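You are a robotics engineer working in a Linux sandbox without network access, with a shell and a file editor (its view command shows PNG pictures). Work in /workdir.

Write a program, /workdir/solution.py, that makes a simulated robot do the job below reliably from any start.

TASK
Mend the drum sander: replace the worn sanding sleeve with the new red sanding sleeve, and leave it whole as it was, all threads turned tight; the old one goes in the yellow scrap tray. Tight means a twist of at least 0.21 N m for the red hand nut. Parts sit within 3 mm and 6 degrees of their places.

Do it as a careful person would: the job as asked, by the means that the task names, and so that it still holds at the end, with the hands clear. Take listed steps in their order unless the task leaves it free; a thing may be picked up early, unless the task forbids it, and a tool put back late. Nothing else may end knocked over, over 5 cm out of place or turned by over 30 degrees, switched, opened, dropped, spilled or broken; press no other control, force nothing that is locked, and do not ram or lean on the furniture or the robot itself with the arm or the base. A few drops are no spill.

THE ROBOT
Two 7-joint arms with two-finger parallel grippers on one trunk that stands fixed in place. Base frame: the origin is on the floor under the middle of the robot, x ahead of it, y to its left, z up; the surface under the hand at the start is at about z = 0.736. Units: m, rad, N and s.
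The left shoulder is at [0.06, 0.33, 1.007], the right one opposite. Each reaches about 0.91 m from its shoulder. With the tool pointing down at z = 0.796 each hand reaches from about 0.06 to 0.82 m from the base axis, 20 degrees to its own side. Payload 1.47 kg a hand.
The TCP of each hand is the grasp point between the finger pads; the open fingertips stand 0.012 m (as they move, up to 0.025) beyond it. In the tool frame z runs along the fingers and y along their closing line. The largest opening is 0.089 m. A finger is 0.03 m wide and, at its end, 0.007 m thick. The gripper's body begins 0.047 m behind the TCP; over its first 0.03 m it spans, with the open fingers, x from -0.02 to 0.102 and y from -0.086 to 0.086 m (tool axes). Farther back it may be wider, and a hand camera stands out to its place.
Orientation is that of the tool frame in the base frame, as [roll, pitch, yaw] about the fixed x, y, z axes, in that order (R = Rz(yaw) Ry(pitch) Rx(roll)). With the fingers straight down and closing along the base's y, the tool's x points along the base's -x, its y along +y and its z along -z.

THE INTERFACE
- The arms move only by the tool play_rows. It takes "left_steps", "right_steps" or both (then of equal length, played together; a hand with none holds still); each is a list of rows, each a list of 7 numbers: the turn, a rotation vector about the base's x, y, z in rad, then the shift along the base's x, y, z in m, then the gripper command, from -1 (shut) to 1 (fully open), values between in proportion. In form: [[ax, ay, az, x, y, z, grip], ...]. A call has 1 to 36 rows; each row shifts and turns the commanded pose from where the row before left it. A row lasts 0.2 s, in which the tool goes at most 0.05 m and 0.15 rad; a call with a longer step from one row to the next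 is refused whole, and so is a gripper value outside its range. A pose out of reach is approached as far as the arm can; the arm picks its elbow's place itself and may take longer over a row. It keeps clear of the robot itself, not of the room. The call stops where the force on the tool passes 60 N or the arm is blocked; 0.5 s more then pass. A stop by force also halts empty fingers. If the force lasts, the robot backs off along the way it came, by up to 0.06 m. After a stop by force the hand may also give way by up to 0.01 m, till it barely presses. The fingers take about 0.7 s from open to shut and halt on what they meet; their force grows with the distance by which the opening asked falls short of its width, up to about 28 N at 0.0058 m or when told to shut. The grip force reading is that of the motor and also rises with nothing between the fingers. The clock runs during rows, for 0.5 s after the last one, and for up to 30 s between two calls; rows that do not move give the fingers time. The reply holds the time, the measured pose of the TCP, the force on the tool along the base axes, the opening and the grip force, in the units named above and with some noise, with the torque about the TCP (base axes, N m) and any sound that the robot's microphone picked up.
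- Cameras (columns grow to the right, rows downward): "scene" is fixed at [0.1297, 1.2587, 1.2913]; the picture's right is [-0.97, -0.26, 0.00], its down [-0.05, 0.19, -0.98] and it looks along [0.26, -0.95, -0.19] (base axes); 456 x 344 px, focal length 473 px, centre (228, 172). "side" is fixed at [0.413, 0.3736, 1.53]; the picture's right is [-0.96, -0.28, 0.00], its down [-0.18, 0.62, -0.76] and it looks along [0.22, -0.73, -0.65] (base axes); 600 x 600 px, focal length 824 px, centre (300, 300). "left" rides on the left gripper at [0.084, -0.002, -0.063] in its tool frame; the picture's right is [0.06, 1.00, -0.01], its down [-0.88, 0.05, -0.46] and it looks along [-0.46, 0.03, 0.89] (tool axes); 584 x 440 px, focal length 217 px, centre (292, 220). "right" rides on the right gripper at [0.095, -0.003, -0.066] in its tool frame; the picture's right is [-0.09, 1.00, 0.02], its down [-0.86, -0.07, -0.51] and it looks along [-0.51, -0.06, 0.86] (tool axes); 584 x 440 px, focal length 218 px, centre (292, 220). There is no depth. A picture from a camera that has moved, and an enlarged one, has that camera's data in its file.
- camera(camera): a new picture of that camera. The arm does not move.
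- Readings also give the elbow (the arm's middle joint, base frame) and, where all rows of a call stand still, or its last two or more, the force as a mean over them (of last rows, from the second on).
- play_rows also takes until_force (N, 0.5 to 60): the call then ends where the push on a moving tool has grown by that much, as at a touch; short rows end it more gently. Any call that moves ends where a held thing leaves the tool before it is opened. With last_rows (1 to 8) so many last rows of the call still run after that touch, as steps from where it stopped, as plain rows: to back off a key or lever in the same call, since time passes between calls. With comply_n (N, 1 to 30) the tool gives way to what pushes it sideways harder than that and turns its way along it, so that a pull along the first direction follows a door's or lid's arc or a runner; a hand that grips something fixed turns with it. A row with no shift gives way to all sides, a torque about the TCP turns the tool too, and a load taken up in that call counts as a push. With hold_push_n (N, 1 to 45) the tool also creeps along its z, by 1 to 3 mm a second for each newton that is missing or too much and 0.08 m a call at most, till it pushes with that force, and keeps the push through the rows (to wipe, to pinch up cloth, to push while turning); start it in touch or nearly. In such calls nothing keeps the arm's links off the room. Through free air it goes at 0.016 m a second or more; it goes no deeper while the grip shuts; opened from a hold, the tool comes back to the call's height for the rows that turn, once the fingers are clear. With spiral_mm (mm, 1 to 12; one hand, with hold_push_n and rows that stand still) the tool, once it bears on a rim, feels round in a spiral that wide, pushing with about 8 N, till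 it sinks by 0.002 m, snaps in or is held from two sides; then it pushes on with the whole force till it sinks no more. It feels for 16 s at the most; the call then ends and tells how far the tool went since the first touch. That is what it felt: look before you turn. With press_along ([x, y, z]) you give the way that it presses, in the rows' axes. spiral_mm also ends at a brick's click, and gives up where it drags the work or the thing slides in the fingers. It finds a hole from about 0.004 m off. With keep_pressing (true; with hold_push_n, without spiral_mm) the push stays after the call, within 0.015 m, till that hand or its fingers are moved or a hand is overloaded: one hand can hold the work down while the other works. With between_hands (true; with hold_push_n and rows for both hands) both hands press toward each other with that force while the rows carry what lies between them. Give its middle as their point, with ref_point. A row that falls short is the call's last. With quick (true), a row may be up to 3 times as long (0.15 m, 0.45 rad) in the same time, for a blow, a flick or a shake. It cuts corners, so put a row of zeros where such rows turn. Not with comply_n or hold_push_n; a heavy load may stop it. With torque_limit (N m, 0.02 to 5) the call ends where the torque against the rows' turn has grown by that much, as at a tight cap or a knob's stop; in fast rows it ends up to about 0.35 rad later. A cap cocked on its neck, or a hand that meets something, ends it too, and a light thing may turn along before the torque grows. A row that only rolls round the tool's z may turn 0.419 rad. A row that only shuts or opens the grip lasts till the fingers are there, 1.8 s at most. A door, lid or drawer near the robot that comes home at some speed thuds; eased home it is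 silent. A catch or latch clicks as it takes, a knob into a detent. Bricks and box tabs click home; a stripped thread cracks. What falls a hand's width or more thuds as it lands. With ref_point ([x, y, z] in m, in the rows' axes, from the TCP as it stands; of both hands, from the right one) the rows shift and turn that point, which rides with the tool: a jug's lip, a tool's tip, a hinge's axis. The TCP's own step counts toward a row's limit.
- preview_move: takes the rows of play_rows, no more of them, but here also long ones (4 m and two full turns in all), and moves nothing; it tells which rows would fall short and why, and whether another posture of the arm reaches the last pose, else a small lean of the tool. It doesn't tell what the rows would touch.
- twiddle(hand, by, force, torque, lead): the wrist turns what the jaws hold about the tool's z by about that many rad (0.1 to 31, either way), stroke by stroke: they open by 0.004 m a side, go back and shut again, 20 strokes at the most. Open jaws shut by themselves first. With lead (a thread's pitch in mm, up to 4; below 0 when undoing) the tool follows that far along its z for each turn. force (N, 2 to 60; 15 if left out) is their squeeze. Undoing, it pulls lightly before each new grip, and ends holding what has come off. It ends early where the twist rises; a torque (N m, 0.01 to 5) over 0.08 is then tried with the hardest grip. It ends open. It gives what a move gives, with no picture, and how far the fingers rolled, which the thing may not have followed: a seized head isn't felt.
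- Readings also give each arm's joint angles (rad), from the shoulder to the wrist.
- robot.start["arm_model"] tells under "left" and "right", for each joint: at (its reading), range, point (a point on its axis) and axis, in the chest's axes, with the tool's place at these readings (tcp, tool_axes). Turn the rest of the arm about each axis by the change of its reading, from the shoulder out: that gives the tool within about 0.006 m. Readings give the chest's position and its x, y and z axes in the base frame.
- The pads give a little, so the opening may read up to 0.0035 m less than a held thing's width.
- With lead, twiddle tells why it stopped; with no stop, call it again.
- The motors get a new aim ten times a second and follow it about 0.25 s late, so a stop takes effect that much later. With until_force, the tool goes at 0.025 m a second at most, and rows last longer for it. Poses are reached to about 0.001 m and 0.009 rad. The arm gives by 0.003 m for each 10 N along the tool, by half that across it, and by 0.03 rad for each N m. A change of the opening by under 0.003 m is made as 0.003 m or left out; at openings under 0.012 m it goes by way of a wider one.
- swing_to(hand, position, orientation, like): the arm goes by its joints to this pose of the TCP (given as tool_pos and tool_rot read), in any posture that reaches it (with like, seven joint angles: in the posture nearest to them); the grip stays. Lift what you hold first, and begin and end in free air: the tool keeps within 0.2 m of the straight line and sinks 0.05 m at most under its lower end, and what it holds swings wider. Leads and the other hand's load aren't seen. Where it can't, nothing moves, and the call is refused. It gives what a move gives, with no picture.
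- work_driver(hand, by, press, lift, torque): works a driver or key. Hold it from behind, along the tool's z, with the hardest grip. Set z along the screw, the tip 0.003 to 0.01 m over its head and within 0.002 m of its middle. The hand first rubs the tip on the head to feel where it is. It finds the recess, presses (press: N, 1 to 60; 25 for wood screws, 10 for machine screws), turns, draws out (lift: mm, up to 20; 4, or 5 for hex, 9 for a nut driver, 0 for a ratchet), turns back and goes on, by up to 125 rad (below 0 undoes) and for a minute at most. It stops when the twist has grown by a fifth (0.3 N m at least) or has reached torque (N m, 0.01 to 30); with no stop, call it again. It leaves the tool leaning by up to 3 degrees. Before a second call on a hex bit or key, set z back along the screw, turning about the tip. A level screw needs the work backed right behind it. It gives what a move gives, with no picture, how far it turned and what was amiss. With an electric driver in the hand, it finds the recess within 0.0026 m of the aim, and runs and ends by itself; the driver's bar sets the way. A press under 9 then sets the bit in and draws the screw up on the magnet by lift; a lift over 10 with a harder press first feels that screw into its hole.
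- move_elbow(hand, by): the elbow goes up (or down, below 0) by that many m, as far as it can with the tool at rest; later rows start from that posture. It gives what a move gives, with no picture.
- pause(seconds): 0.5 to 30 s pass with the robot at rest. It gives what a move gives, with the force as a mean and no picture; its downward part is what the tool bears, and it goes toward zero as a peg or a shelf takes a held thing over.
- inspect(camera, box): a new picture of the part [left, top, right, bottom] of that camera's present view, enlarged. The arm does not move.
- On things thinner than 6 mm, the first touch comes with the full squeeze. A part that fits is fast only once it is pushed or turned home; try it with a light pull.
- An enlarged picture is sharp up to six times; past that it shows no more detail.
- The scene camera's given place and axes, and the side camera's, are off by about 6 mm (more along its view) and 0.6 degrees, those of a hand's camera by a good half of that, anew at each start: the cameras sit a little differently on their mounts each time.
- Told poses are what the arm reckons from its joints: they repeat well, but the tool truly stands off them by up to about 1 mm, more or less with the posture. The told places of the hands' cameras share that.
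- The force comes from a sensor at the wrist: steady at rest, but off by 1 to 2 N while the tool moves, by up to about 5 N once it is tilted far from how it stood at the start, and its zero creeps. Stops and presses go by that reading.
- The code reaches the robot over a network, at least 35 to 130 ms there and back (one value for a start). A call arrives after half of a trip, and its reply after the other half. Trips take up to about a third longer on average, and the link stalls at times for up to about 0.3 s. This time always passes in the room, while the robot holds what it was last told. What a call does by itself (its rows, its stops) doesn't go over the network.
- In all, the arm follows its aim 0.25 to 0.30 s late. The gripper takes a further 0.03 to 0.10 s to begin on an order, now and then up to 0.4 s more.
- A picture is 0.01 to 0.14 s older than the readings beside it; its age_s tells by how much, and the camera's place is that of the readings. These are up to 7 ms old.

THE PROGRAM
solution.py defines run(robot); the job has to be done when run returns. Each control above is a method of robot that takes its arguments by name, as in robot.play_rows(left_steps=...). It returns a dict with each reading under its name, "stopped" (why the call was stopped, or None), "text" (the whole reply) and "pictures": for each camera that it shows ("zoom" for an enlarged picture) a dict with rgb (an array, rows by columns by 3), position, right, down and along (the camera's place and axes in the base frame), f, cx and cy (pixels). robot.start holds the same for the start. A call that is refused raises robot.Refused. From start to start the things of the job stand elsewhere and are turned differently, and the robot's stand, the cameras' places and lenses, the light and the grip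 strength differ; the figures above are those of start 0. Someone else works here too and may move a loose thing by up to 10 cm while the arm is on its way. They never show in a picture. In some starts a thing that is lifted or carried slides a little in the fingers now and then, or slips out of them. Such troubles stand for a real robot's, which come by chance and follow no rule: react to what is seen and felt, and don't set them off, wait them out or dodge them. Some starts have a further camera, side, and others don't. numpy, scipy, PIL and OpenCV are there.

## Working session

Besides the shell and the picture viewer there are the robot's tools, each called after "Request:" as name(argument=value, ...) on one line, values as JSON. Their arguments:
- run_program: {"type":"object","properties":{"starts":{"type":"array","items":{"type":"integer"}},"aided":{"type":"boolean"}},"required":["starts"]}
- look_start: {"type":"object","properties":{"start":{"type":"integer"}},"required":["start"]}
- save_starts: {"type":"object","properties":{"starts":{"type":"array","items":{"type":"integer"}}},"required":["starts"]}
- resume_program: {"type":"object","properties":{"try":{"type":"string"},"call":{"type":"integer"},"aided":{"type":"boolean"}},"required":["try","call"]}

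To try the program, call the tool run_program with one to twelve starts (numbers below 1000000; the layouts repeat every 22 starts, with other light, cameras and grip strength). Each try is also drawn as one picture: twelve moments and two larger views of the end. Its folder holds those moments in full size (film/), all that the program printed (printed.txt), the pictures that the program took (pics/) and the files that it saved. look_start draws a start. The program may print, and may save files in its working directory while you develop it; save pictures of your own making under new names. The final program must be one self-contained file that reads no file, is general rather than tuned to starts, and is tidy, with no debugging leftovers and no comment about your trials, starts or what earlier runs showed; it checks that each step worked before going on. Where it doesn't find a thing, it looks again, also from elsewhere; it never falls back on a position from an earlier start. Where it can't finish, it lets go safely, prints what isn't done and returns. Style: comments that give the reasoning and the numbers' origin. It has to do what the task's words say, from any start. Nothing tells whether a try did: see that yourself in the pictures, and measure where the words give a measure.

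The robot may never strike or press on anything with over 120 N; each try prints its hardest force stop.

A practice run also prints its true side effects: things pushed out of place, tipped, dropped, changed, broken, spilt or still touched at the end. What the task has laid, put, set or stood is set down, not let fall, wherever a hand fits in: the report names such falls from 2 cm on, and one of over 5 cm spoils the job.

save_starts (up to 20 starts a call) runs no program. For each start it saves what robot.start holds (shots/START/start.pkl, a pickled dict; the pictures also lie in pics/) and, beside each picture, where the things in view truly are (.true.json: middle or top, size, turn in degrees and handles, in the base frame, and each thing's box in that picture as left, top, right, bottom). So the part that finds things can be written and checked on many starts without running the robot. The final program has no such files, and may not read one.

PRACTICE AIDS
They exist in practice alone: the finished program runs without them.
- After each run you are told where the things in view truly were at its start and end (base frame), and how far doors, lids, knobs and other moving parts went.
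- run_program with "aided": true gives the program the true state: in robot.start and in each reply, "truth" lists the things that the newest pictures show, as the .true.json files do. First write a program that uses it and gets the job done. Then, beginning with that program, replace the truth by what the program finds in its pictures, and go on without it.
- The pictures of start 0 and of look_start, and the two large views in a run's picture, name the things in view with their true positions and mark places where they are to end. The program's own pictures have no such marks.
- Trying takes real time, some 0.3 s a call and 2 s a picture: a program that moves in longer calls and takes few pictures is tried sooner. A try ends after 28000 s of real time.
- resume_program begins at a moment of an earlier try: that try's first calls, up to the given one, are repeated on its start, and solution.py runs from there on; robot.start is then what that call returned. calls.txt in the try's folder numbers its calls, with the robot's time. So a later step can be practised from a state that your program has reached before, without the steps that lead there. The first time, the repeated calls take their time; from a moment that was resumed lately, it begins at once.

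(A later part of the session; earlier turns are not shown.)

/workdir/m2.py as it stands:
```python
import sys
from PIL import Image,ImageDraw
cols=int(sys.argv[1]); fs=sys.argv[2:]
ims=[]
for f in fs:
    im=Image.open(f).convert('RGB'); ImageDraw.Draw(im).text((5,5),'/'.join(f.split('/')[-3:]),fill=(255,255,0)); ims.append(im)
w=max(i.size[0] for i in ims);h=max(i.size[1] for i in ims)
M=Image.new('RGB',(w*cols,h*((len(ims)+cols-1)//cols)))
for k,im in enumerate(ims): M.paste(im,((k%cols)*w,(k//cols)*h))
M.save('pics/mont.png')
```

Request:
run_program(starts=[1,5,7,8,11,13,16,21,26,35,38,39], aided=true)

```text
start 1: the program ran to its end; ended at 46 s after 47 calls; force stops 0; side effects: none; picture: runs/010_start1/film.png
truly, at the start (base frame, m): steel flange middle [0.714, -0.244, 0.762], turned -101.0 degrees; steel flange middle [0.714, -0.244, 0.83], turned -101.0 degrees; small brush wheel middle [0.714, -0.244, 0.871], turned -101.0 degrees; thick washer middle [0.714, -0.244, 0.891], turned -101.0 degrees; red sanding sleeve middle [0.728, -0.131, 0.765], turned 85.0 degrees; red hand nut middle [0.714, -0.244, 0.908], turned 26.0 degrees; worn sanding sleeve middle [0.714, -0.244, 0.796], turned -101.0 degrees; yellow scrap tray top [0.568, -0.4, 0.74], turned 13.0 degrees; water bottle middle [0.608, -0.036, 0.799], turned 5.0 degrees
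truly, at the end (base frame, m): steel flange middle [0.714, -0.244, 0.762], turned -101.0 degrees; steel flange middle [0.714, -0.244, 0.83], turned -101.0 degrees; small brush wheel middle [0.714, -0.244, 0.871], turned -101.0 degrees; thick washer middle [0.714, -0.244, 0.891], turned -101.0 degrees; red sanding sleeve middle [0.728, -0.131, 0.765], turned 85.0 degrees; red hand nut middle [0.714, -0.244, 0.908], turned 26.0 degrees; worn sanding sleeve middle [0.714, -0.244, 0.796], turned -101.0 degrees; yellow scrap tray top [0.568, -0.4, 0.74], turned 13.0 degrees; water bottle middle [0.608, -0.036, 0.799], turned 5.0 degrees; leaflet middle [0.946, -0.17, 0.866], turned -107.0 degrees; yellow scrap tray middle [0.568, -0.4, 0.751], turned 13.0 degrees; glue bottle middle [0.729, 0.023, 0.823], turned 137.0 degrees
 t 31.1 p [ 0.6942 -0.2453  1.0005] F [1.  0.5 0.4] M [-0.07, 0.15, -0.01] w 0.0889 0.1 q [0.34, 0.375, -0.255, 1.55, 0.119, 0.967, -1.997] []
 t 34.5 p [ 0.6941 -0.2455  1.    ] F [0.6 0.6 0.4] M [-0.09, 0.11, -0.02] w 0.0889 0.0 q [0.463, 0.391, -0.403, 1.55, 0.19, 0.97, -0.81] []
 t 38.2 p [ 0.6938 -0.245   1.0004] F [1.3 0.9 0.2] M [-0.08, 0.14, -0.06] w 0.0889 0.1 q [-0.059, 0.204, 0.276, 2.203, 0.382, -0.241, -0.37] []
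 t 41.3 p [ 0.6939 -0.2455  1.    ] F [0.8 0.  0.2] M [0.0, 0.12, 0.0] w 0.0889 0.0 q [0.789, 0.494, -0.84, 1.538, 0.449, 1.025, 0.436] []
 t 44.7 p [ 0.694  -0.2457  1.0005] F [0.7 0.1 0.2] M [-0.02, 0.11, 0.0] w 0.0889 0.0 q [0.894, 0.574, -1.014, 1.52, 0.583, 1.075, 1.585] []

start 5: the program ran to its end; ended at 46 s after 47 calls; force stops 1, the hardest at 73 N; side effects: none; picture: runs/010_start5/film.png
truly, at the start (base frame, m): steel flange middle [0.675, -0.066, 0.759], turned -90.0 degrees; steel flange middle [0.675, -0.066, 0.826], turned -90.0 degrees; small brush wheel middle [0.675, -0.066, 0.866], turned -90.0 degrees; thick washer middle [0.675, -0.066, 0.886], turned -90.0 degrees; red sanding sleeve middle [0.517, -0.151, 0.763], turned -13.0 degrees; red hand nut middle [0.675, -0.066, 0.903], turned -28.0 degrees; worn sanding sleeve middle [0.675, -0.066, 0.792], turned -90.0 degrees; yellow scrap tray top [0.645, -0.244, 0.738], turned -90.0 degrees; water bottle middle [0.449, -0.315, 0.797], turned 106.0 degrees; yellow scrap tray middle [0.645, -0.244, 0.749], turned -90.0 degrees
truly, at the end (base frame, m): steel flange middle [0.675, -0.066, 0.759], turned -90.0 degrees; steel flange middle [0.675, -0.066, 0.826], turned -90.0 degrees; small brush wheel middle [0.675, -0.066, 0.866], turned -90.0 degrees; thick washer middle [0.675, -0.066, 0.886], turned -90.0 degrees; red sanding sleeve middle [0.517, -0.151, 0.763], turned -13.0 degrees; red hand nut middle [0.675, -0.066, 0.903], turned -28.0 degrees; worn sanding sleeve middle [0.675, -0.066, 0.792], turned -90.0 degrees; yellow scrap tray top [0.645, -0.244, 0.738], turned -90.0 degrees; leaflet middle [0.895, -0.011, 0.867], turned -83.0 degrees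; yellow scrap tray middle [0.645, -0.244, 0.749], turned -90.0 degrees; water bottle middle [0.449, -0.315, 0.797], turned 106.0 degrees
 t 31.5 p [ 0.6561 -0.0731  0.9945] F [0.  0.1 0.7] M [-0.05, 0.04, 0.0] w 0.0888 0.0 q [0.159, 0.445, 0.326, 1.464, -0.188, 1.028, -1.815] ['stops so far: 1, the hardest at 73 N']
 t 34.9 p [ 0.6564 -0.074   0.9941] F [ 0.2  0.  -0.3] M [-0.03, 0.04, 0.01] w 0.0888 0.1 q [0.276, 0.428, 0.157, 1.473, -0.054, 1.011, -0.677] ['stops so far: 1, the hardest at 73 N']
 t 38.1 p [ 0.6568 -0.0737  0.9937] F [0.5 0.2 0.1] M [-0.13, 0.16, 0.02] w 0.0888 0.1 q [0.063, 0.257, 0.445, 2.155, 0.471, -0.227, -0.504] ['stops so far: 1, the hardest at 73 N']
 t 41.2 p [ 0.6565 -0.0744  0.9945] F [ 0.4 -0.2 -0.3] M [-0.01, 0.08, 0.01] w 0.0888 0.1 q [0.885, 0.461, -0.621, 1.522, 0.37, 0.983, 0.471] ['stops so far: 1, the hardest at 73 N']
 t 44.6 p [ 0.6568 -0.0742  0.9937] F [ 0.3 -0.3  1. ] M [-0.04, 0.1, 0.01] w 0.0888 0.1 q [1.072, 0.518, -0.853, 1.546, 0.483, 0.972, 1.637] ['stops so far: 1, the hardest at 73 N']

start 7: the program ran to its end; ended at 46 s after 47 calls; force stops 1, the hardest at 60 N; side effects: none; picture: runs/010_start7/film.png
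truly, at the start (base frame, m): steel flange middle [0.664, -0.08, 0.758], turned -89.0 degrees; steel flange middle [0.664, -0.08, 0.823], turned -89.0 degrees; small brush wheel middle [0.664, -0.08, 0.862], turned -89.0 degrees; thick washer middle [0.664, -0.08, 0.881], turned -89.0 degrees; red sanding sleeve middle [0.705, -0.258, 0.761], turned 21.0 degrees; red hand nut middle [0.664, -0.08, 0.897], turned 72.0 degrees; worn sanding sleeve middle [0.664, -0.08, 0.79], turned -89.0 degrees; yellow scrap tray top [0.517, -0.164, 0.737], turned 113.0 degrees; glue bottle middle [0.592, 0.11, 0.821], turned 96.0 degrees; yellow scrap tray middle [0.517, -0.164, 0.747], turned 113.0 degrees
truly, at the end (base frame, m): steel flange middle [0.664, -0.08, 0.758], turned -89.0 degrees; steel flange middle [0.664, -0.08, 0.823], turned -89.0 degrees; small brush wheel middle [0.664, -0.08, 0.862], turned -89.0 degrees; thick washer middle [0.664, -0.08, 0.881], turned -89.0 degrees; red sanding sleeve middle [0.705, -0.258, 0.761], turned 21.0 degrees; red hand nut middle [0.664, -0.08, 0.897], turned 72.0 degrees; worn sanding sleeve middle [0.664, -0.08, 0.79], turned -89.0 degrees; yellow scrap tray top [0.517, -0.164, 0.737], turned 113.0 degrees; glue bottle middle [0.592, 0.11, 0.821], turned 96.0 degrees; yellow scrap tray middle [0.517, -0.164, 0.747], turned 113.0 degrees; leaflet middle [0.877, -0.019, 0.863], turned -81.0 degrees; water bottle middle [0.476, -0.417, 0.796], turned 58.0 degrees
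 t 29.9 p [ 0.6463 -0.0877  0.9869] F [-0.3 -0.1  0.4] M [0.02, -0.04, 0.01] w 0.0887 0.1 q [0.375, 0.361, 0.019, 1.59, -0.009, 0.939, -1.915] ['stops so far: 1, the hardest at 60 N']
 t 33.5 p [ 0.6458 -0.0873  0.9871] F [-0.1  0.   0.3] M [0.0, -0.02, 0.0] w 0.0887 0.1 q [0.496, 0.36, -0.127, 1.599, 0.073, 0.93, -0.744] ['stops so far: 1, the hardest at 60 N']
 t 36.6 p [ 0.6456 -0.0898  0.9856] F [-0.6 -0.2  0.1] M [0.0, -0.03, -0.01] w 0.0887 0.1 q [-0.166, 0.286, 0.756, 2.159, 0.873, -0.321, -0.902] ['stops so far: 1, the hardest at 60 N']
 t 40.6 p [ 0.6468 -0.0883  0.9868] F [-0.2  0.3  0.3] M [-0.03, -0.04, -0.02] w 0.0887 0.0 q [0.899, 0.415, -0.62, 1.606, 0.319, 0.941, 0.506] ['stops so far: 1, the hardest at 60 N']
 t 44.5 p [ 0.6461 -0.088   0.9871] F [-0.2 -0.1  0.6] M [0.01, -0.03, 0.0] w 0.0887 0.0 q [1.073, 0.475, -0.843, 1.606, 0.44, 0.962, 1.66] ['stops so far: 1, the hardest at 60 N']

start 8: the program ran to its end; ended at 41 s after 47 calls; force stops 2, the hardest at 93 N; side effects: none; picture: runs/010_start8/film.png
truly, at the start (base frame, m): steel flange middle [0.668, 0.009, 0.761], turned -86.0 degrees; steel flange middle [0.668, 0.009, 0.826], turned -86.0 degrees; brass spacer middle [0.668, 0.009, 0.839], turned -86.0 degrees; small brush wheel middle [0.668, 0.009, 0.865], turned -86.0 degrees; thick washer middle [0.668, 0.009, 0.883], turned -86.0 degrees; red sanding sleeve middle [0.59, -0.08, 0.764], turned 175.0 degrees; red hand nut middle [0.668, 0.009, 0.897], turned -86.0 degrees; worn sanding sleeve middle [0.668, 0.009, 0.793], turned -86.0 degrees; yellow scrap tray top [0.686, -0.29, 0.74], turned -100.0 degrees; small spray bottle middle [0.551, 0.195, 0.849], turned 27.0 degrees
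truly, at the end (base frame, m): steel flange middle [0.668, 0.009, 0.761], turned -86.0 degrees; steel flange middle [0.668, 0.009, 0.826], turned -86.0 degrees; brass spacer middle [0.668, 0.009, 0.839], turned -86.0 degrees; small brush wheel middle [0.668, 0.009, 0.865], turned -86.0 degrees; thick washer middle [0.668, 0.009, 0.883], turned -86.0 degrees; red sanding sleeve middle [0.59, -0.08, 0.764], turned 175.0 degrees; red hand nut middle [0.668, 0.009, 0.897], turned -86.0 degrees; worn sanding sleeve middle [0.668, 0.009, 0.793], turned -86.0 degrees; yellow scrap tray top [0.686, -0.29, 0.74], turned -100.0 degrees; small spray bottle middle [0.551, 0.195, 0.849], turned 27.0 degrees; leaflet middle [0.873, 0.067, 0.87], turned -90.0 degrees; glue bottle middle [0.666, 0.297, 0.824], turned 31.0 degrees; yellow scrap tray middle [0.686, -0.29, 0.751], turned -100.0 degrees
 t 27.3 p [ 0.6517 -0.0015  0.9895] F [-0.2 -0.2  0.1] M [0.03, -0.02, -0.01] w 0.0888 0.1 q [-0.014, 0.632, 0.754, 1.34, -0.489, 1.079, -1.665] ['stops so far: 2, the hardest at 93 N']
 t 30.8 p [ 0.6515 -0.0016  0.9891] F [-0.2 -0.2  0. ] M [0.04, -0.03, -0.02] w 0.0888 0.1 q [0.129, 0.569, 0.531, 1.349, -0.333, 1.042, -0.518] ['stops so far: 2, the hardest at 93 N']
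 t 33.8 p [ 0.6507 -0.0011  0.9897] F [-1.3  0.4  0.1] M [-0.02, -0.09, -0.15] w 0.0888 0.1 q [0.541, 0.321, -0.084, 2.072, -0.26, -0.22, 0.25] ['stops so far: 2, the hardest at 93 N']
 t 36.7 p [ 0.6517 -0.0015  0.9887] F [-0.1 -0.2  0.3] M [0.03, -0.01, 0.0] w 0.0888 0.2 q [0.529, 0.51, -0.033, 1.37, 0.026, 0.997, 0.677] ['stops so far: 2, the hardest at 93 N']
 t 40.0 p [ 0.6512 -0.001   0.9894] F [-0.3  0.   0.2] M [0.0, -0.04, -0.02] w 0.0888 0.1 q [0.681, 0.52, -0.232, 1.363, 0.133, 1.009, 1.848] ['stops so far: 2, the hardest at 93 N']

start 11: the program ran to its end; ended at 35 s after 47 calls; force stops 0; side effects: none; picture: runs/010_start11/film.png
truly, at the start (base frame, m): steel flange middle [0.686, -0.129, 0.772], turned -99.0 degrees; steel flange middle [0.686, -0.129, 0.835], turned -99.0 degrees; small brush wheel middle [0.686, -0.129, 0.874], turned -99.0 degrees; thick washer middle [0.686, -0.129, 0.892], turned -99.0 degrees; red sanding sleeve middle [0.755, -0.249, 0.775], turned 172.0 degrees; red hand nut middle [0.686, -0.129, 0.905], turned -99.0 degrees; worn sanding sleeve middle [0.686, -0.129, 0.803], turned -99.0 degrees; yellow scrap tray top [0.483, -0.219, 0.752], turned 53.0 degrees; glue bottle middle [0.613, 0.054, 0.835], turned 5.0 degrees; yellow scrap tray middle [0.483, -0.219, 0.762], turned 53.0 degrees
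truly, at the end (base frame, m): steel flange middle [0.686, -0.129, 0.772], turned -99.0 degrees; steel flange middle [0.686, -0.129, 0.835], turned -99.0 degrees; small brush wheel middle [0.686, -0.129, 0.874], turned -99.0 degrees; thick washer middle [0.686, -0.129, 0.892], turned -99.0 degrees; red sanding sleeve middle [0.755, -0.249, 0.775], turned 172.0 degrees; red hand nut middle [0.686, -0.129, 0.905], turned -99.0 degrees; worn sanding sleeve middle [0.686, -0.129, 0.803], turned -99.0 degrees; yellow scrap tray top [0.483, -0.219, 0.752], turned 53.0 degrees; glue bottle middle [0.613, 0.054, 0.835], turned 5.0 degrees; leaflet middle [0.915, -0.124, 0.874], turned -99.0 degrees; yellow scrap tray middle [0.483, -0.219, 0.762], turned 53.0 degrees; small spray bottle middle [0.832, -0.478, 0.86], turned 93.0 degrees
 t 23.4 p [ 0.5308 -0.478   1.1012] F [0.1 0.3 0.3] M [-0.05, 0.02, -0.02] w 0.0889 0.0 q [-2.389, -1.426, 0.812, 1.957, 1.566, 2.065, 3.06] ['right hand out of reach, approached as far as the arm can: row 1 (row 1: joint 7 at its end (1 is at the shoul']
 t 25.2 p [ 0.5309 -0.478   1.1012] F [0.3 0.2 0.1] M [-0.03, 0.04, -0.02] w 0.0889 0.0 q [-2.389, -1.428, 0.812, 1.957, 1.567, 2.065, 3.06] ['right hand out of reach, approached as far as the arm can: row 1 (row 1: joint 7 at its end (1 is at the shoul']
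 t 27.0 p [ 0.5309 -0.4781  1.1012] F [0.4 0.1 0.2] M [-0.02, 0.06, -0.01] w 0.0889 0.1 q [-2.389, -1.428, 0.812, 1.957, 1.567, 2.065, 3.06] ['right hand out of reach, approached as far as the arm can: row 1 (row 1: joint 7 at its end (1 is at the shoul']
 t 28.8 p [ 0.5309 -0.478   1.1012] F [0.1 0.1 0.4] M [-0.02, 0.03, -0.01] w 0.0889 0.0 q [-2.389, -1.428, 0.812, 1.957, 1.567, 2.065, 3.06] ['right hand out of reach, approached as far as the arm can: row 1 (row 1: joint 7 at its end (1 is at the shoul']
 t 34.3 p [ 0.6679 -0.136   0.9948] F [0.4 0.2 0.1] M [-0.02, 0.04, 0.01] w 0.0889 0.0 q [-2.122, -1.646, 0.899, 1.484, 1.92, 2.021, 1.323] []

start 13: the program ran to its end; ended at 35 s after 47 calls; force stops 0; side effects: none; picture: runs/010_start13/film.png
truly, at the start (base frame, m): steel flange middle [0.676, -0.189, 0.757], turned -88.0 degrees; steel flange middle [0.676, -0.189, 0.824], turned -88.0 degrees; small brush wheel middle [0.676, -0.189, 0.864], turned -88.0 degrees; thick washer middle [0.676, -0.189, 0.883], turned -88.0 degrees; red sanding sleeve middle [0.577, -0.22, 0.76], turned 13.0 degrees; red hand nut middle [0.676, -0.189, 0.897], turned 16.0 degrees; worn sanding sleeve middle [0.676, -0.189, 0.79], turned -88.0 degrees; yellow scrap tray top [0.666, -0.472, 0.735], turned -88.0 degrees; wood stain tin middle [0.603, 0.038, 0.79], turned 32.0 degrees; small spray bottle middle [0.444, -0.4, 0.844], turned 118.0 degrees; short silver stud middle [0.604, 0.251, 0.747], turned -88.0 degrees
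truly, at the end (base frame, m): steel flange middle [0.676, -0.189, 0.757], turned -88.0 degrees; steel flange middle [0.676, -0.189, 0.824], turned -88.0 degrees; small brush wheel middle [0.676, -0.189, 0.864], turned -88.0 degrees; thick washer middle [0.676, -0.189, 0.883], turned -88.0 degrees; red sanding sleeve middle [0.577, -0.22, 0.76], turned 13.0 degrees; red hand nut middle [0.676, -0.189, 0.897], turned 16.0 degrees; worn sanding sleeve middle [0.676, -0.189, 0.79], turned -88.0 degrees; yellow scrap tray top [0.666, -0.472, 0.735], turned -88.0 degrees; leaflet middle [0.882, -0.238, 0.855], turned -87.0 degrees; wood stain tin middle [0.603, 0.038, 0.79], turned 32.0 degrees; small spray bottle middle [0.444, -0.4, 0.844], turned 118.0 degrees; yellow scrap tray middle [0.666, -0.472, 0.746], turned -88.0 degrees
 t 23.5 p [ 0.5281 -0.4781  1.1017] F [ 1.  -1.4  0.5] M [0.17, 0.15, 0.1] w 0.0888 0.2 q [-2.395, -1.438, 0.801, 1.967, 1.573, 2.077, 3.061] ['right hand out of reach, approached as far as the arm can: row 1 (row 1: joint 7 at its end (1 is at the shoul']
 t 25.4 p [ 0.5281 -0.4782  1.1018] F [ 1.1 -1.4  0.6] M [0.17, 0.16, 0.09] w 0.0888 0.0 q [-2.395, -1.438, 0.801, 1.967, 1.573, 2.077, 3.061] ['right hand out of reach, approached as far as the arm can: row 1 (row 1: joint 7 at its end (1 is at the shoul']
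 t 27.2 p [ 0.5281 -0.4781  1.1018] F [ 1.  -1.3  0.6] M [0.16, 0.15, 0.1] w 0.0888 0.1 q [-2.395, -1.438, 0.801, 1.967, 1.573, 2.077, 3.061] ['right hand out of reach, approached as far as the arm can: row 1 (row 1: joint 7 at its end (1 is at the shoul']
 t 29.0 p [ 0.5281 -0.4781  1.1018] F [ 1.  -1.3  0.6] M [0.16, 0.15, 0.09] w 0.0888 0.0 q [-2.395, -1.438, 0.801, 1.967, 1.573, 2.077, 3.061] ['right hand out of reach, approached as far as the arm can: row 1 (row 1: joint 7 at its end (1 is at the shoul']
 t 34.5 p [ 0.6566 -0.1936  0.9876] F [ 0.5 -1.   0.5] M [0.1, 0.07, 0.04] w 0.0888 0.1 q [-2.149, -1.714, 0.874, 1.623, 1.908, 2.061, 1.281] []

start 16: the program ran to its end; ended at 45 s after 47 calls; force stops 0; side effects: none; picture: runs/010_start16/film.png
truly, at the start (base frame, m): steel flange middle [0.657, -0.172, 0.762], turned -93.0 degrees; steel flange middle [0.657, -0.172, 0.828], turned -93.0 degrees; small brush wheel middle [0.657, -0.172, 0.869], turned -93.0 degrees; thick washer middle [0.657, -0.172, 0.888], turned -93.0 degrees; red sanding sleeve middle [0.582, -0.078, 0.765], turned -33.0 degrees; red hand nut middle [0.657, -0.172, 0.902], turned -93.0 degrees; worn sanding sleeve middle [0.657, -0.172, 0.795], turned -93.0 degrees; yellow scrap tray top [0.658, -0.425, 0.74], turned -90.0 degrees; wood stain tin middle [0.424, -0.43, 0.795], turned -178.0 degrees; water bottle middle [0.504, -0.24, 0.799], turned 77.0 degrees; glue bottle middle [0.646, 0.042, 0.824], turned 84.0 degrees
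truly, at the end (base frame, m): steel flange middle [0.657, -0.172, 0.762], turned -93.0 degrees; steel flange middle [0.657, -0.172, 0.828], turned -93.0 degrees; small brush wheel middle [0.657, -0.172, 0.869], turned -93.0 degrees; thick washer middle [0.657, -0.172, 0.888], turned -93.0 degrees; red sanding sleeve middle [0.582, -0.078, 0.765], turned -33.0 degrees; red hand nut middle [0.657, -0.172, 0.902], turned -93.0 degrees; worn sanding sleeve middle [0.657, -0.172, 0.795], turned -93.0 degrees; yellow scrap tray top [0.658, -0.425, 0.74], turned -90.0 degrees; water bottle middle [0.504, -0.24, 0.799], turned 77.0 degrees; leaflet middle [0.86, -0.152, 0.862], turned -95.0 degrees; glue bottle middle [0.646, 0.042, 0.824], turned 84.0 degrees; yellow scrap tray middle [0.658, -0.425, 0.752], turned -90.0 degrees; wood stain tin middle [0.424, -0.43, 0.795], turned -178.0 degrees
 t 29.8 p [ 0.638  -0.1758  0.9928] F [ 0.1  0.7 -0.1] M [-0.09, 0.01, -0.02] w 0.0887 0.1 q [0.353, 0.227, -0.101, 1.766, 0.028, 0.89, -1.937] []
 t 33.1 p [ 0.638  -0.1759  0.9928] F [0.2 0.1 0.2] M [-0.03, 0.03, 0.0] w 0.0887 0.0 q [0.445, 0.23, -0.204, 1.765, 0.063, 0.894, -0.733] []
 t 36.7 p [ 0.638  -0.1786  0.9922] F [ 0.9 -0.1  0.6] M [-0.01, 0.15, 0.03] w 0.0887 0.1 q [-0.407, 0.138, 0.798, 2.347, 0.552, -0.314, -0.536] []
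 t 40.8 p [ 0.638  -0.1762  0.9931] F [0.4 0.1 0.6] M [-0.02, 0.09, 0.01] w 0.0887 0.0 q [0.86, 0.279, -0.674, 1.765, 0.23, 0.904, 0.548] []
 t 44.1 p [ 0.6377 -0.1771  0.9932] F [0.5 0.7 0.1] M [-0.1, 0.08, -0.02] w 0.0887 0.1 q [1.021, 0.326, -0.869, 1.759, 0.328, 0.923, 1.707] []

start 21: the program ran to its end; ended at 39 s after 47 calls; force stops 0; side effects: none; picture: runs/010_start21/film.png
truly, at the start (base frame, m): steel flange middle [0.692, -0.178, 0.756], turned -97.0 degrees; steel flange middle [0.692, -0.178, 0.821], turned -97.0 degrees; small brush wheel middle [0.692, -0.178, 0.86], turned -97.0 degrees; thick washer middle [0.692, -0.178, 0.878], turned -97.0 degrees; red sanding sleeve middle [0.667, -0.26, 0.759], turned -11.0 degrees; red hand nut middle [0.692, -0.178, 0.892], turned -97.0 degrees; worn sanding sleeve middle [0.692, -0.178, 0.788], turned -97.0 degrees; yellow scrap tray top [0.629, -0.448, 0.735], turned -91.0 degrees; small spray bottle middle [0.398, -0.517, 0.843], turned 112.0 degrees; water bottle middle [0.477, -0.285, 0.794], turned 146.0 degrees; yellow scrap tray middle [0.629, -0.448, 0.745], turned -91.0 degrees
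truly, at the end (base frame, m): steel flange middle [0.692, -0.178, 0.756], turned -97.0 degrees; steel flange middle [0.692, -0.178, 0.821], turned -97.0 degrees; small brush wheel middle [0.692, -0.178, 0.86], turned -97.0 degrees; thick washer middle [0.692, -0.178, 0.878], turned -97.0 degrees; red sanding sleeve middle [0.667, -0.26, 0.759], turned -11.0 degrees; red hand nut middle [0.692, -0.178, 0.892], turned -97.0 degrees; worn sanding sleeve middle [0.692, -0.178, 0.788], turned -97.0 degrees; yellow scrap tray top [0.629, -0.448, 0.735], turned -91.0 degrees; water bottle middle [0.477, -0.285, 0.794], turned 146.0 degrees; leaflet middle [0.894, -0.299, 0.854], turned -89.0 degrees; yellow scrap tray middle [0.629, -0.448, 0.745], turned -91.0 degrees; glue bottle middle [0.982, 0.036, 0.819], turned 9.0 degrees
 t 26.2 p [ 0.5293 -0.4776  1.0997] F [ 0.  -0.2  0.2] M [0.01, -0.01, 0.02] w 0.0888 0.0 q [-2.428, -1.47, 0.784, 1.958, 1.6, 2.121, 3.056] ['right hand out of reach, approached as far as the arm can: row 1 (row 1: joint 7 at its end (1 is at the shoul']
 t 28.2 p [ 0.5293 -0.4776  1.0998] F [ 0.  -0.3  0.3] M [0.03, 0.01, 0.02] w 0.0888 0.1 q [-2.428, -1.47, 0.784, 1.958, 1.6, 2.121, 3.056] ['right hand out of reach, approached as far as the arm can: row 1 (row 1: joint 7 at its end (1 is at the shoul']
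 t 30.4 p [ 0.5293 -0.4776  1.0998] F [ 0.  -0.2  0.1] M [0.01, 0.0, 0.02] w 0.0888 0.1 q [-2.428, -1.47, 0.784, 1.958, 1.6, 2.121, 3.056] ['right hand out of reach, approached as far as the arm can: row 1 (row 1: joint 7 at its end (1 is at the shoul']
 t 32.4 p [ 0.5293 -0.4776  1.0998] F [ 0.  -0.2  0.2] M [0.03, -0.01, 0.02] w 0.0888 0.0 q [-2.428, -1.47, 0.784, 1.958, 1.6, 2.121, 3.056] ['right hand out of reach, approached as far as the arm can: row 1 (row 1: joint 7 at its end (1 is at the shoul']
 t 38.1 p [ 0.6724 -0.1823  0.9822] F [-0.1 -0.2  0.2] M [0.02, 0.0, 0.0] w 0.0888 0.1 q [-2.204, -1.737, 0.84, 1.555, 1.997, 2.077, 1.328] []

start 26: the program ran to its end; ended at 35 s after 47 calls; force stops 0; side effects: none; picture: runs/010_start26/film.png
truly, at the start (base frame, m): steel flange middle [0.672, -0.08, 0.763], turned -90.0 degrees; steel flange middle [0.672, -0.08, 0.83], turned -90.0 degrees; small brush wheel middle [0.672, -0.08, 0.87], turned -90.0 degrees; thick washer middle [0.672, -0.08, 0.889], turned -90.0 degrees; red sanding sleeve middle [0.661, -0.224, 0.767], turned 33.0 degrees; red hand nut middle [0.672, -0.08, 0.906], turned -101.0 degrees; worn sanding sleeve middle [0.672, -0.08, 0.796], turned -90.0 degrees; yellow scrap tray top [0.659, -0.358, 0.742], turned -96.0 degrees
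truly, at the end (base frame, m): steel flange middle [0.672, -0.08, 0.763], turned -90.0 degrees; steel flange middle [0.672, -0.08, 0.83], turned -90.0 degrees; small brush wheel middle [0.672, -0.08, 0.87], turned -90.0 degrees; thick washer middle [0.672, -0.08, 0.889], turned -90.0 degrees; red sanding sleeve middle [0.661, -0.224, 0.767], turned 33.0 degrees; red hand nut middle [0.672, -0.08, 0.906], turned -101.0 degrees; worn sanding sleeve middle [0.672, -0.08, 0.796], turned -90.0 degrees; yellow scrap tray top [0.659, -0.358, 0.742], turned -96.0 degrees; leaflet middle [0.883, -0.065, 0.879], turned -82.0 degrees; wood stain tin middle [0.662, 0.218, 0.797], turned 96.0 degrees; yellow scrap tray middle [0.659, -0.358, 0.753], turned -96.0 degrees
 t 23.8 p [ 0.5305 -0.4717  1.0975] F [-0.2  0.  -0.1] M [0.02, 0.0, -0.01] w 0.0888 0.0 q [-2.323, -1.388, 0.843, 1.976, 1.522, 2.0, 3.061] ['right hand out of reach, approached as far as the arm can: row 1 (row 1: joint 7 at its end (1 is at the shoul']
 t 25.5 p [ 0.5308 -0.4705  1.0962] F [-0.1 -0.1  0. ] M [0.02, 0.01, -0.02] w 0.0888 0.1 q [-2.347, -1.412, 0.831, 1.967, 1.538, 2.037, 3.065] ['right hand out of reach, approached as far as the arm can: row 1 (row 1: joint 7 at its end (1 is at the shoul']
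 t 27.2 p [ 0.5309 -0.4704  1.0961] F [0. 0. 0.] M [0.01, 0.03, -0.02] w 0.0888 0.1 q [-2.347, -1.412, 0.831, 1.967, 1.538, 2.037, 3.065] ['right hand out of reach, approached as far as the arm can: row 1 (row 1: joint 7 at its end (1 is at the shoul']
 t 28.8 p [ 0.5308 -0.4704  1.0961] F [0.1 0.  0.1] M [0.02, 0.03, -0.02] w 0.0888 0.2 q [-2.347, -1.412, 0.831, 1.967, 1.538, 2.037, 3.065] ['right hand out of reach, approached as far as the arm can: row 1 (row 1: joint 7 at its end (1 is at the shoul']
 t 34.4 p [ 0.653  -0.0893  0.996 ] F [-0.2 -0.3  0.2] M [0.02, -0.01, -0.04] w 0.0888 0.1 q [-2.049, -1.635, 0.906, 1.47, 1.915, 2.016, 1.325] []

start 35: the program ran to its end; ended at 49 s after 47 calls; force stops 0; side effects: none; picture: runs/010_start35/film.png
truly, at the start (base frame, m): steel flange middle [0.676, -0.189, 0.757], turned -88.0 degrees; steel flange middle [0.676, -0.189, 0.824], turned -88.0 degrees; small brush wheel middle [0.676, -0.189, 0.864], turned -88.0 degrees; thick washer middle [0.676, -0.189, 0.883], turned -88.0 degrees; red sanding sleeve middle [0.577, -0.22, 0.76], turned 13.0 degrees; red hand nut middle [0.676, -0.189, 0.897], turned 16.0 degrees; worn sanding sleeve middle [0.676, -0.189, 0.79], turned -88.0 degrees; yellow scrap tray top [0.666, -0.472, 0.735], turned -88.0 degrees; wood stain tin middle [0.603, 0.038, 0.79], turned 32.0 degrees; glue bottle middle [0.393, -0.453, 0.819], turned -51.0 degrees; water bottle middle [0.466, -0.301, 0.795], turned 88.0 degrees; short silver stud middle [0.604, 0.251, 0.747], turned -88.0 degrees
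truly, at the end (base frame, m): steel flange middle [0.676, -0.189, 0.757], turned -88.0 degrees; steel flange middle [0.676, -0.189, 0.824], turned -88.0 degrees; small brush wheel middle [0.676, -0.189, 0.864], turned -88.0 degrees; thick washer middle [0.676, -0.189, 0.883], turned -88.0 degrees; red sanding sleeve middle [0.577, -0.22, 0.76], turned 13.0 degrees; red hand nut middle [0.676, -0.189, 0.897], turned 16.0 degrees; worn sanding sleeve middle [0.676, -0.189, 0.79], turned -88.0 degrees; yellow scrap tray top [0.666, -0.472, 0.735], turned -88.0 degrees; leaflet middle [0.882, -0.238, 0.855], turned -87.0 degrees; water bottle middle [0.466, -0.301, 0.795], turned 88.0 degrees; wood stain tin middle [0.603, 0.038, 0.79], turned 32.0 degrees; yellow scrap tray middle [0.666, -0.472, 0.746], turned -88.0 degrees; glue bottle middle [0.393, -0.453, 0.819], turned -51.0 degrees
 t 32.0 p [ 0.6563 -0.1926  0.9886] F [0.  0.9 0. ] M [-0.11, -0.01, -0.02] w 0.0888 0.0 q [0.433, 0.283, -0.234, 1.709, 0.089, 0.899, -1.976] []
 t 35.5 p [ 0.6563 -0.1926  0.9879] F [0.2 0.4 0.2] M [-0.06, 0.04, -0.01] w 0.0888 0.0 q [0.541, 0.291, -0.358, 1.712, 0.133, 0.897, -0.782] []
 t 40.0 p [ 0.6569 -0.1921  0.9878] F [0.1 0.6 0.4] M [-0.04, 0.06, -0.05] w 0.0888 0.0 q [-0.15, 0.169, 0.487, 2.306, 0.459, -0.311, -0.445] []
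 t 44.7 p [ 0.6564 -0.1928  0.9882] F [-0.2  0.3 -0.1] M [-0.04, -0.03, -0.02] w 0.0888 0.1 q [0.885, 0.361, -0.766, 1.707, 0.328, 0.923, 0.487] []
 t 48.2 p [ 0.6568 -0.1933  0.9882] F [-0.2  0.2 -0.2] M [-0.03, -0.04, 0.0] w 0.0888 0.2 q [1.044, 0.443, -0.981, 1.693, 0.466, 0.963, 1.63] []

start 38: the program ran to its end; ended at 50 s after 47 calls; force stops 0; side effects: none; picture: runs/010_start38/film.png
truly, at the start (base frame, m): steel flange middle [0.657, -0.172, 0.762], turned -93.0 degrees; steel flange middle [0.657, -0.172, 0.828], turned -93.0 degrees; small brush wheel middle [0.657, -0.172, 0.869], turned -93.0 degrees; thick washer middle [0.657, -0.172, 0.888], turned -93.0 degrees; red sanding sleeve middle [0.582, -0.078, 0.765], turned -33.0 degrees; red hand nut middle [0.657, -0.172, 0.902], turned -93.0 degrees; worn sanding sleeve middle [0.657, -0.172, 0.795], turned -93.0 degrees; yellow scrap tray top [0.658, -0.425, 0.74], turned -90.0 degrees; water bottle middle [0.504, -0.24, 0.799], turned 77.0 degrees; small spray bottle middle [0.417, -0.485, 0.849], turned 91.0 degrees; glue bottle middle [0.646, 0.042, 0.824], turned 84.0 degrees
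truly, at the end (base frame, m): steel flange middle [0.657, -0.172, 0.762], turned -93.0 degrees; steel flange middle [0.657, -0.172, 0.828], turned -93.0 degrees; small brush wheel middle [0.657, -0.172, 0.869], turned -93.0 degrees; thick washer middle [0.657, -0.172, 0.888], turned -93.0 degrees; red sanding sleeve middle [0.582, -0.078, 0.765], turned -33.0 degrees; red hand nut middle [0.657, -0.172, 0.902], turned -93.0 degrees; worn sanding sleeve middle [0.657, -0.172, 0.795], turned -93.0 degrees; yellow scrap tray top [0.658, -0.425, 0.74], turned -90.0 degrees; water bottle middle [0.504, -0.24, 0.799], turned 77.0 degrees; leaflet middle [0.86, -0.152, 0.862], turned -95.0 degrees; glue bottle middle [0.646, 0.042, 0.824], turned 84.0 degrees; yellow scrap tray middle [0.658, -0.425, 0.752], turned -90.0 degrees; small spray bottle middle [0.417, -0.485, 0.849], turned 91.0 degrees
 t 32.8 p [ 0.6374 -0.1761  0.9936] F [ 0.5 -0.1  0.5] M [0.01, 0.09, 0.01] w 0.0887 0.0 q [0.463, 0.227, -0.222, 1.768, 0.065, 0.888, -1.962] []
 t 36.4 p [ 0.6374 -0.1761  0.9929] F [ 0.7 -0.4  0. ] M [0.05, 0.12, 0.02] w 0.0887 0.2 q [0.552, 0.236, -0.323, 1.768, 0.099, 0.892, -0.761] []
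 t 40.4 p [ 0.6372 -0.1764  0.9923] F [ 0.6 -0.2 -0.6] M [0.02, 0.02, 0.05] w 0.0887 0.0 q [-0.445, 0.147, 0.848, 2.342, 0.593, -0.318, -0.578] []
 t 44.8 p [ 0.6375 -0.1754  0.9939] F [0.4 0.  0. ] M [-0.01, 0.06, -0.01] w 0.0887 0.2 q [0.953, 0.3, -0.782, 1.763, 0.284, 0.913, 0.513] []
 t 48.4 p [ 0.6369 -0.1762  0.993 ] F [ 0.3 -0.5  0.3] M [0.06, 0.06, 0.03] w 0.0887 0.0 q [1.117, 0.37, -0.988, 1.756, 0.401, 0.942, 1.667] []

start 39: the program ran to its end; ended at 45 s after 47 calls; force stops 2, the hardest at 84 N; side effects: none; picture: runs/010_start39/film.png
truly, at the start (base frame, m): steel flange middle [0.645, -0.027, 0.772], turned -91.0 degrees; steel flange middle [0.645, -0.027, 0.835], turned -91.0 degrees; small brush wheel middle [0.645, -0.027, 0.874], turned -91.0 degrees; thick washer middle [0.645, -0.027, 0.892], turned -91.0 degrees; red sanding sleeve middle [0.65, 0.084, 0.775], turned 5.0 degrees; red hand nut middle [0.645, -0.027, 0.905], turned -91.0 degrees; worn sanding sleeve middle [0.645, -0.027, 0.803], turned -91.0 degrees; yellow scrap tray top [0.614, -0.294, 0.752], turned -100.0 degrees; glue bottle middle [0.618, 0.22, 0.835], turned -121.0 degrees; yellow scrap tray middle [0.614, -0.294, 0.763], turned -100.0 degrees
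truly, at the end (base frame, m): steel flange middle [0.645, -0.027, 0.772], turned -91.0 degrees; steel flange middle [0.645, -0.027, 0.835], turned -91.0 degrees; small brush wheel middle [0.645, -0.027, 0.874], turned -91.0 degrees; thick washer middle [0.645, -0.027, 0.892], turned -91.0 degrees; red sanding sleeve middle [0.65, 0.084, 0.775], turned 5.0 degrees; red hand nut middle [0.645, -0.027, 0.905], turned -91.0 degrees; worn sanding sleeve middle [0.645, -0.027, 0.803], turned -91.0 degrees; yellow scrap tray top [0.614, -0.294, 0.752], turned -100.0 degrees; leaflet middle [0.843, 0.069, 0.887], turned -97.0 degrees; glue bottle middle [0.618, 0.22, 0.835], turned -121.0 degrees; yellow scrap tray middle [0.614, -0.294, 0.763], turned -100.0 degrees
 t 30.0 p [ 0.6278 -0.0374  0.9936] F [-0.6 -0.3 -0.5] M [0.06, -0.09, 0.0] w 0.0887 0.1 q [-0.066, 0.48, 0.7, 1.508, -0.379, 1.049, -1.71] ['stops so far: 3, the hardest at 84 N']
 t 33.5 p [ 0.6271 -0.0364  0.9933] F [-0.2 -0.3 -0.2] M [0.04, -0.03, 0.0] w 0.0887 0.1 q [0.063, 0.422, 0.506, 1.539, -0.22, 0.991, -0.585] ['stops so far: 3, the hardest at 84 N']
 t 36.8 p [ 0.6273 -0.0372  0.9937] F [-0.3 -0.3 -0.6] M [0.04, -0.07, 0.0] w 0.0887 0.0 q [0.152, 0.218, 0.354, 2.227, 0.119, -0.253, -0.178] ['stops so far: 3, the hardest at 84 N']
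 t 39.9 p [ 0.6272 -0.0372  0.9929] F [-0.3 -0.3 -0.4] M [0.06, -0.03, 0.0] w 0.0887 0.1 q [0.838, 0.38, -0.445, 1.599, 0.248, 0.925, 0.525] ['stops so far: 3, the hardest at 84 N']
 t 43.5 p [ 0.6271 -0.0363  0.9933] F [-0.4 -0.3 -0.1] M [0.05, -0.04, 0.0] w 0.0887 0.0 q [0.997, 0.407, -0.625, 1.607, 0.297, 0.918, 1.731] ['stops so far: 3, the hardest at 84 N']
```

```bash
cd /workdir; ls runs; ls runs/010_start1
```

```text
003_start0
004_start0
005_start0
006_start0
007_start0
008_start0
009_start0
010_start1
010_start11
010_start13
010_start16
010_start21
010_start26
010_start35
010_start38
010_start39
010_start5
010_start7
010_start8
calls.txt
data.pkl
film
film.png
pics
printed.txt
solution.py
```

```bash
cd /workdir
python3 - <<'E'
import pickle,numpy as np
np.set_printoptions(precision=3,suppress=True,linewidth=200)
for s in (8,39,5):
    D=pickle.load(open(f'runs/010_start{s}/data.pkl','rb'))
    print(s,[list(np.round(d['position'],2).tolist()) for d in D[:8]],D[0]['q'],D[0]['p'])
for i in range(0,22):
    s=pickle.load(open(f'shots/{i}/start.pkl','rb')); print(i,s['right_tool_pos'],s['right_joint angles'],s['right_elbow'][1])
E
python3 m2.py 3 runs/010_start8/pics/000_right.png $(ls runs/010_start8/pics/*_right.png | sed -n '2p;5p') runs/010_start8/film/0[246]*
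```

```text
8 [[0.52, -0.39, 1.22], [0.54, -0.39, 1.22], [0.6, -0.3, 1.2], [0.52, -0.3, 1.2], [0.52, -0.12, 1.2], [0.6, -0.12, 1.2], [0.6, 0.06, 1.2], [0.52, 0.06, 1.2]] [-0.04, -0.501, -0.086, 2.171, -0.091, 1.117, -0.15] [ 0.466 -0.399  1.127]
39 [[0.53, -0.41, 1.21], [0.56, -0.41, 1.21], [0.6, -0.3, 1.2], [0.52, -0.3, 1.2], [0.52, -0.12, 1.2], [0.6, -0.12, 1.2], [0.6, 0.06, 1.2], [0.52, 0.06, 1.2]] [-0.072, -0.412, -0.112, 2.051, -0.003, 1.285, -0.173] [ 0.459 -0.406  1.125]
5 [[0.52, -0.45, 1.2], [0.53, -0.45, 1.2], [0.6, -0.3, 1.2], [0.52, -0.3, 1.2], [0.52, -0.12, 1.2], [0.6, -0.12, 1.2], [0.6, 0.06, 1.2], [0.52, 0.06, 1.2]] [0.159, -0.553, -0.38, 2.272, -0.244, 0.946, -0.129] [ 0.47  -0.458  1.108]
0 [0.2807, -0.2733, 1.1926] [1.133, -0.834, -0.38, 1.958, -0.3, 1.965, -2.389] -0.505
1 [0.3089, -0.2409, 1.179] [1.166, -0.738, -0.422, 1.958, -0.293, 1.866, -2.386] -0.487
2 [0.4126, -0.5013, 1.147] [-1.093, -0.304, 0.511, 1.789, 0.148, 1.618, 2.55] -0.2789
3 [0.4236, -0.478, 1.1445] [-1.03, -0.304, 0.517, 1.794, 0.148, 1.613, 2.616] -0.279
4 [0.4861, -0.4393, 1.0913] [-1.114, -0.187, 0.775, 1.824, 0.133, 1.454, 2.779] -0.298
5 [0.3963, -0.2391, 1.0962] [0.799, -0.483, -0.401, 2.086, -0.183, 1.506, -2.69] -0.4111
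6 [0.3561, -0.1629, 1.0972] [0.496, -0.461, 0.014, 2.108, 0.005, 1.496, -2.634] -0.3689
7 [0.3352, -0.2024, 1.1896] [1.171, -0.576, -0.44, 1.845, -0.243, 1.82, -2.407] -0.4488
8 [0.3922, -0.2458, 1.1146] [0.475, -0.45, -0.169, 2.042, -0.073, 1.545, -2.815] -0.3751
9 [0.3359, -0.2015, 1.1589] [1.052, -0.593, -0.386, 1.969, -0.213, 1.726, -2.449] -0.4473
10 [0.3933, -0.2436, 1.094] [0.471, -0.456, -0.166, 2.107, -0.073, 1.485, -2.813] -0.3751
11 [0.4234, -0.3258, 1.1821] [-1.279, -0.592, 0.813, 1.71, 0.433, 1.838, 2.705] -0.191
12 [0.3049, -0.2461, 1.1596] [0.632, -0.686, -0.168, 2.059, -0.108, 1.759, -2.66] -0.4229
13 [0.3197, -0.3345, 1.1883] [-1.094, -0.822, 0.497, 1.918, 0.387, 1.955, 2.552] -0.156
14 [0.3021, -0.2501, 1.1679] [1.147, -0.794, -0.41, 2.023, -0.307, 1.854, -2.382] -0.4991
15 [0.4664, -0.4047, 1.1467] [-1.199, -0.3, 0.827, 1.716, 0.22, 1.634, 2.761] -0.2671
16 [0.3472, -0.3061, 1.1323] [0.869, -0.724, -0.466, 2.091, -0.304, 1.712, -2.676] -0.467
17 [0.3606, -0.1531, 1.1462] [0.475, -0.396, 0.042, 1.913, 0.017, 1.627, -2.627] -0.3579
18 [0.3302, -0.2105, 1.1518] [0.956, -0.614, -0.333, 2.014, -0.192, 1.712, -2.489] -0.4451
19 [0.3004, -0.2513, 1.1856] [0.859, -0.7, -0.278, 1.965, -0.19, 1.85, -2.552] -0.4529
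20 [0.3764, -0.3733, 1.1342] [-0.934, -0.62, 0.515, 2.019, 0.293, 1.672, 2.67] -0.2079
21 [0.3758, -0.3838, 1.0864] [-0.942, -0.654, 0.532, 2.176, 0.314, 1.55, 2.63] -0.1989
```

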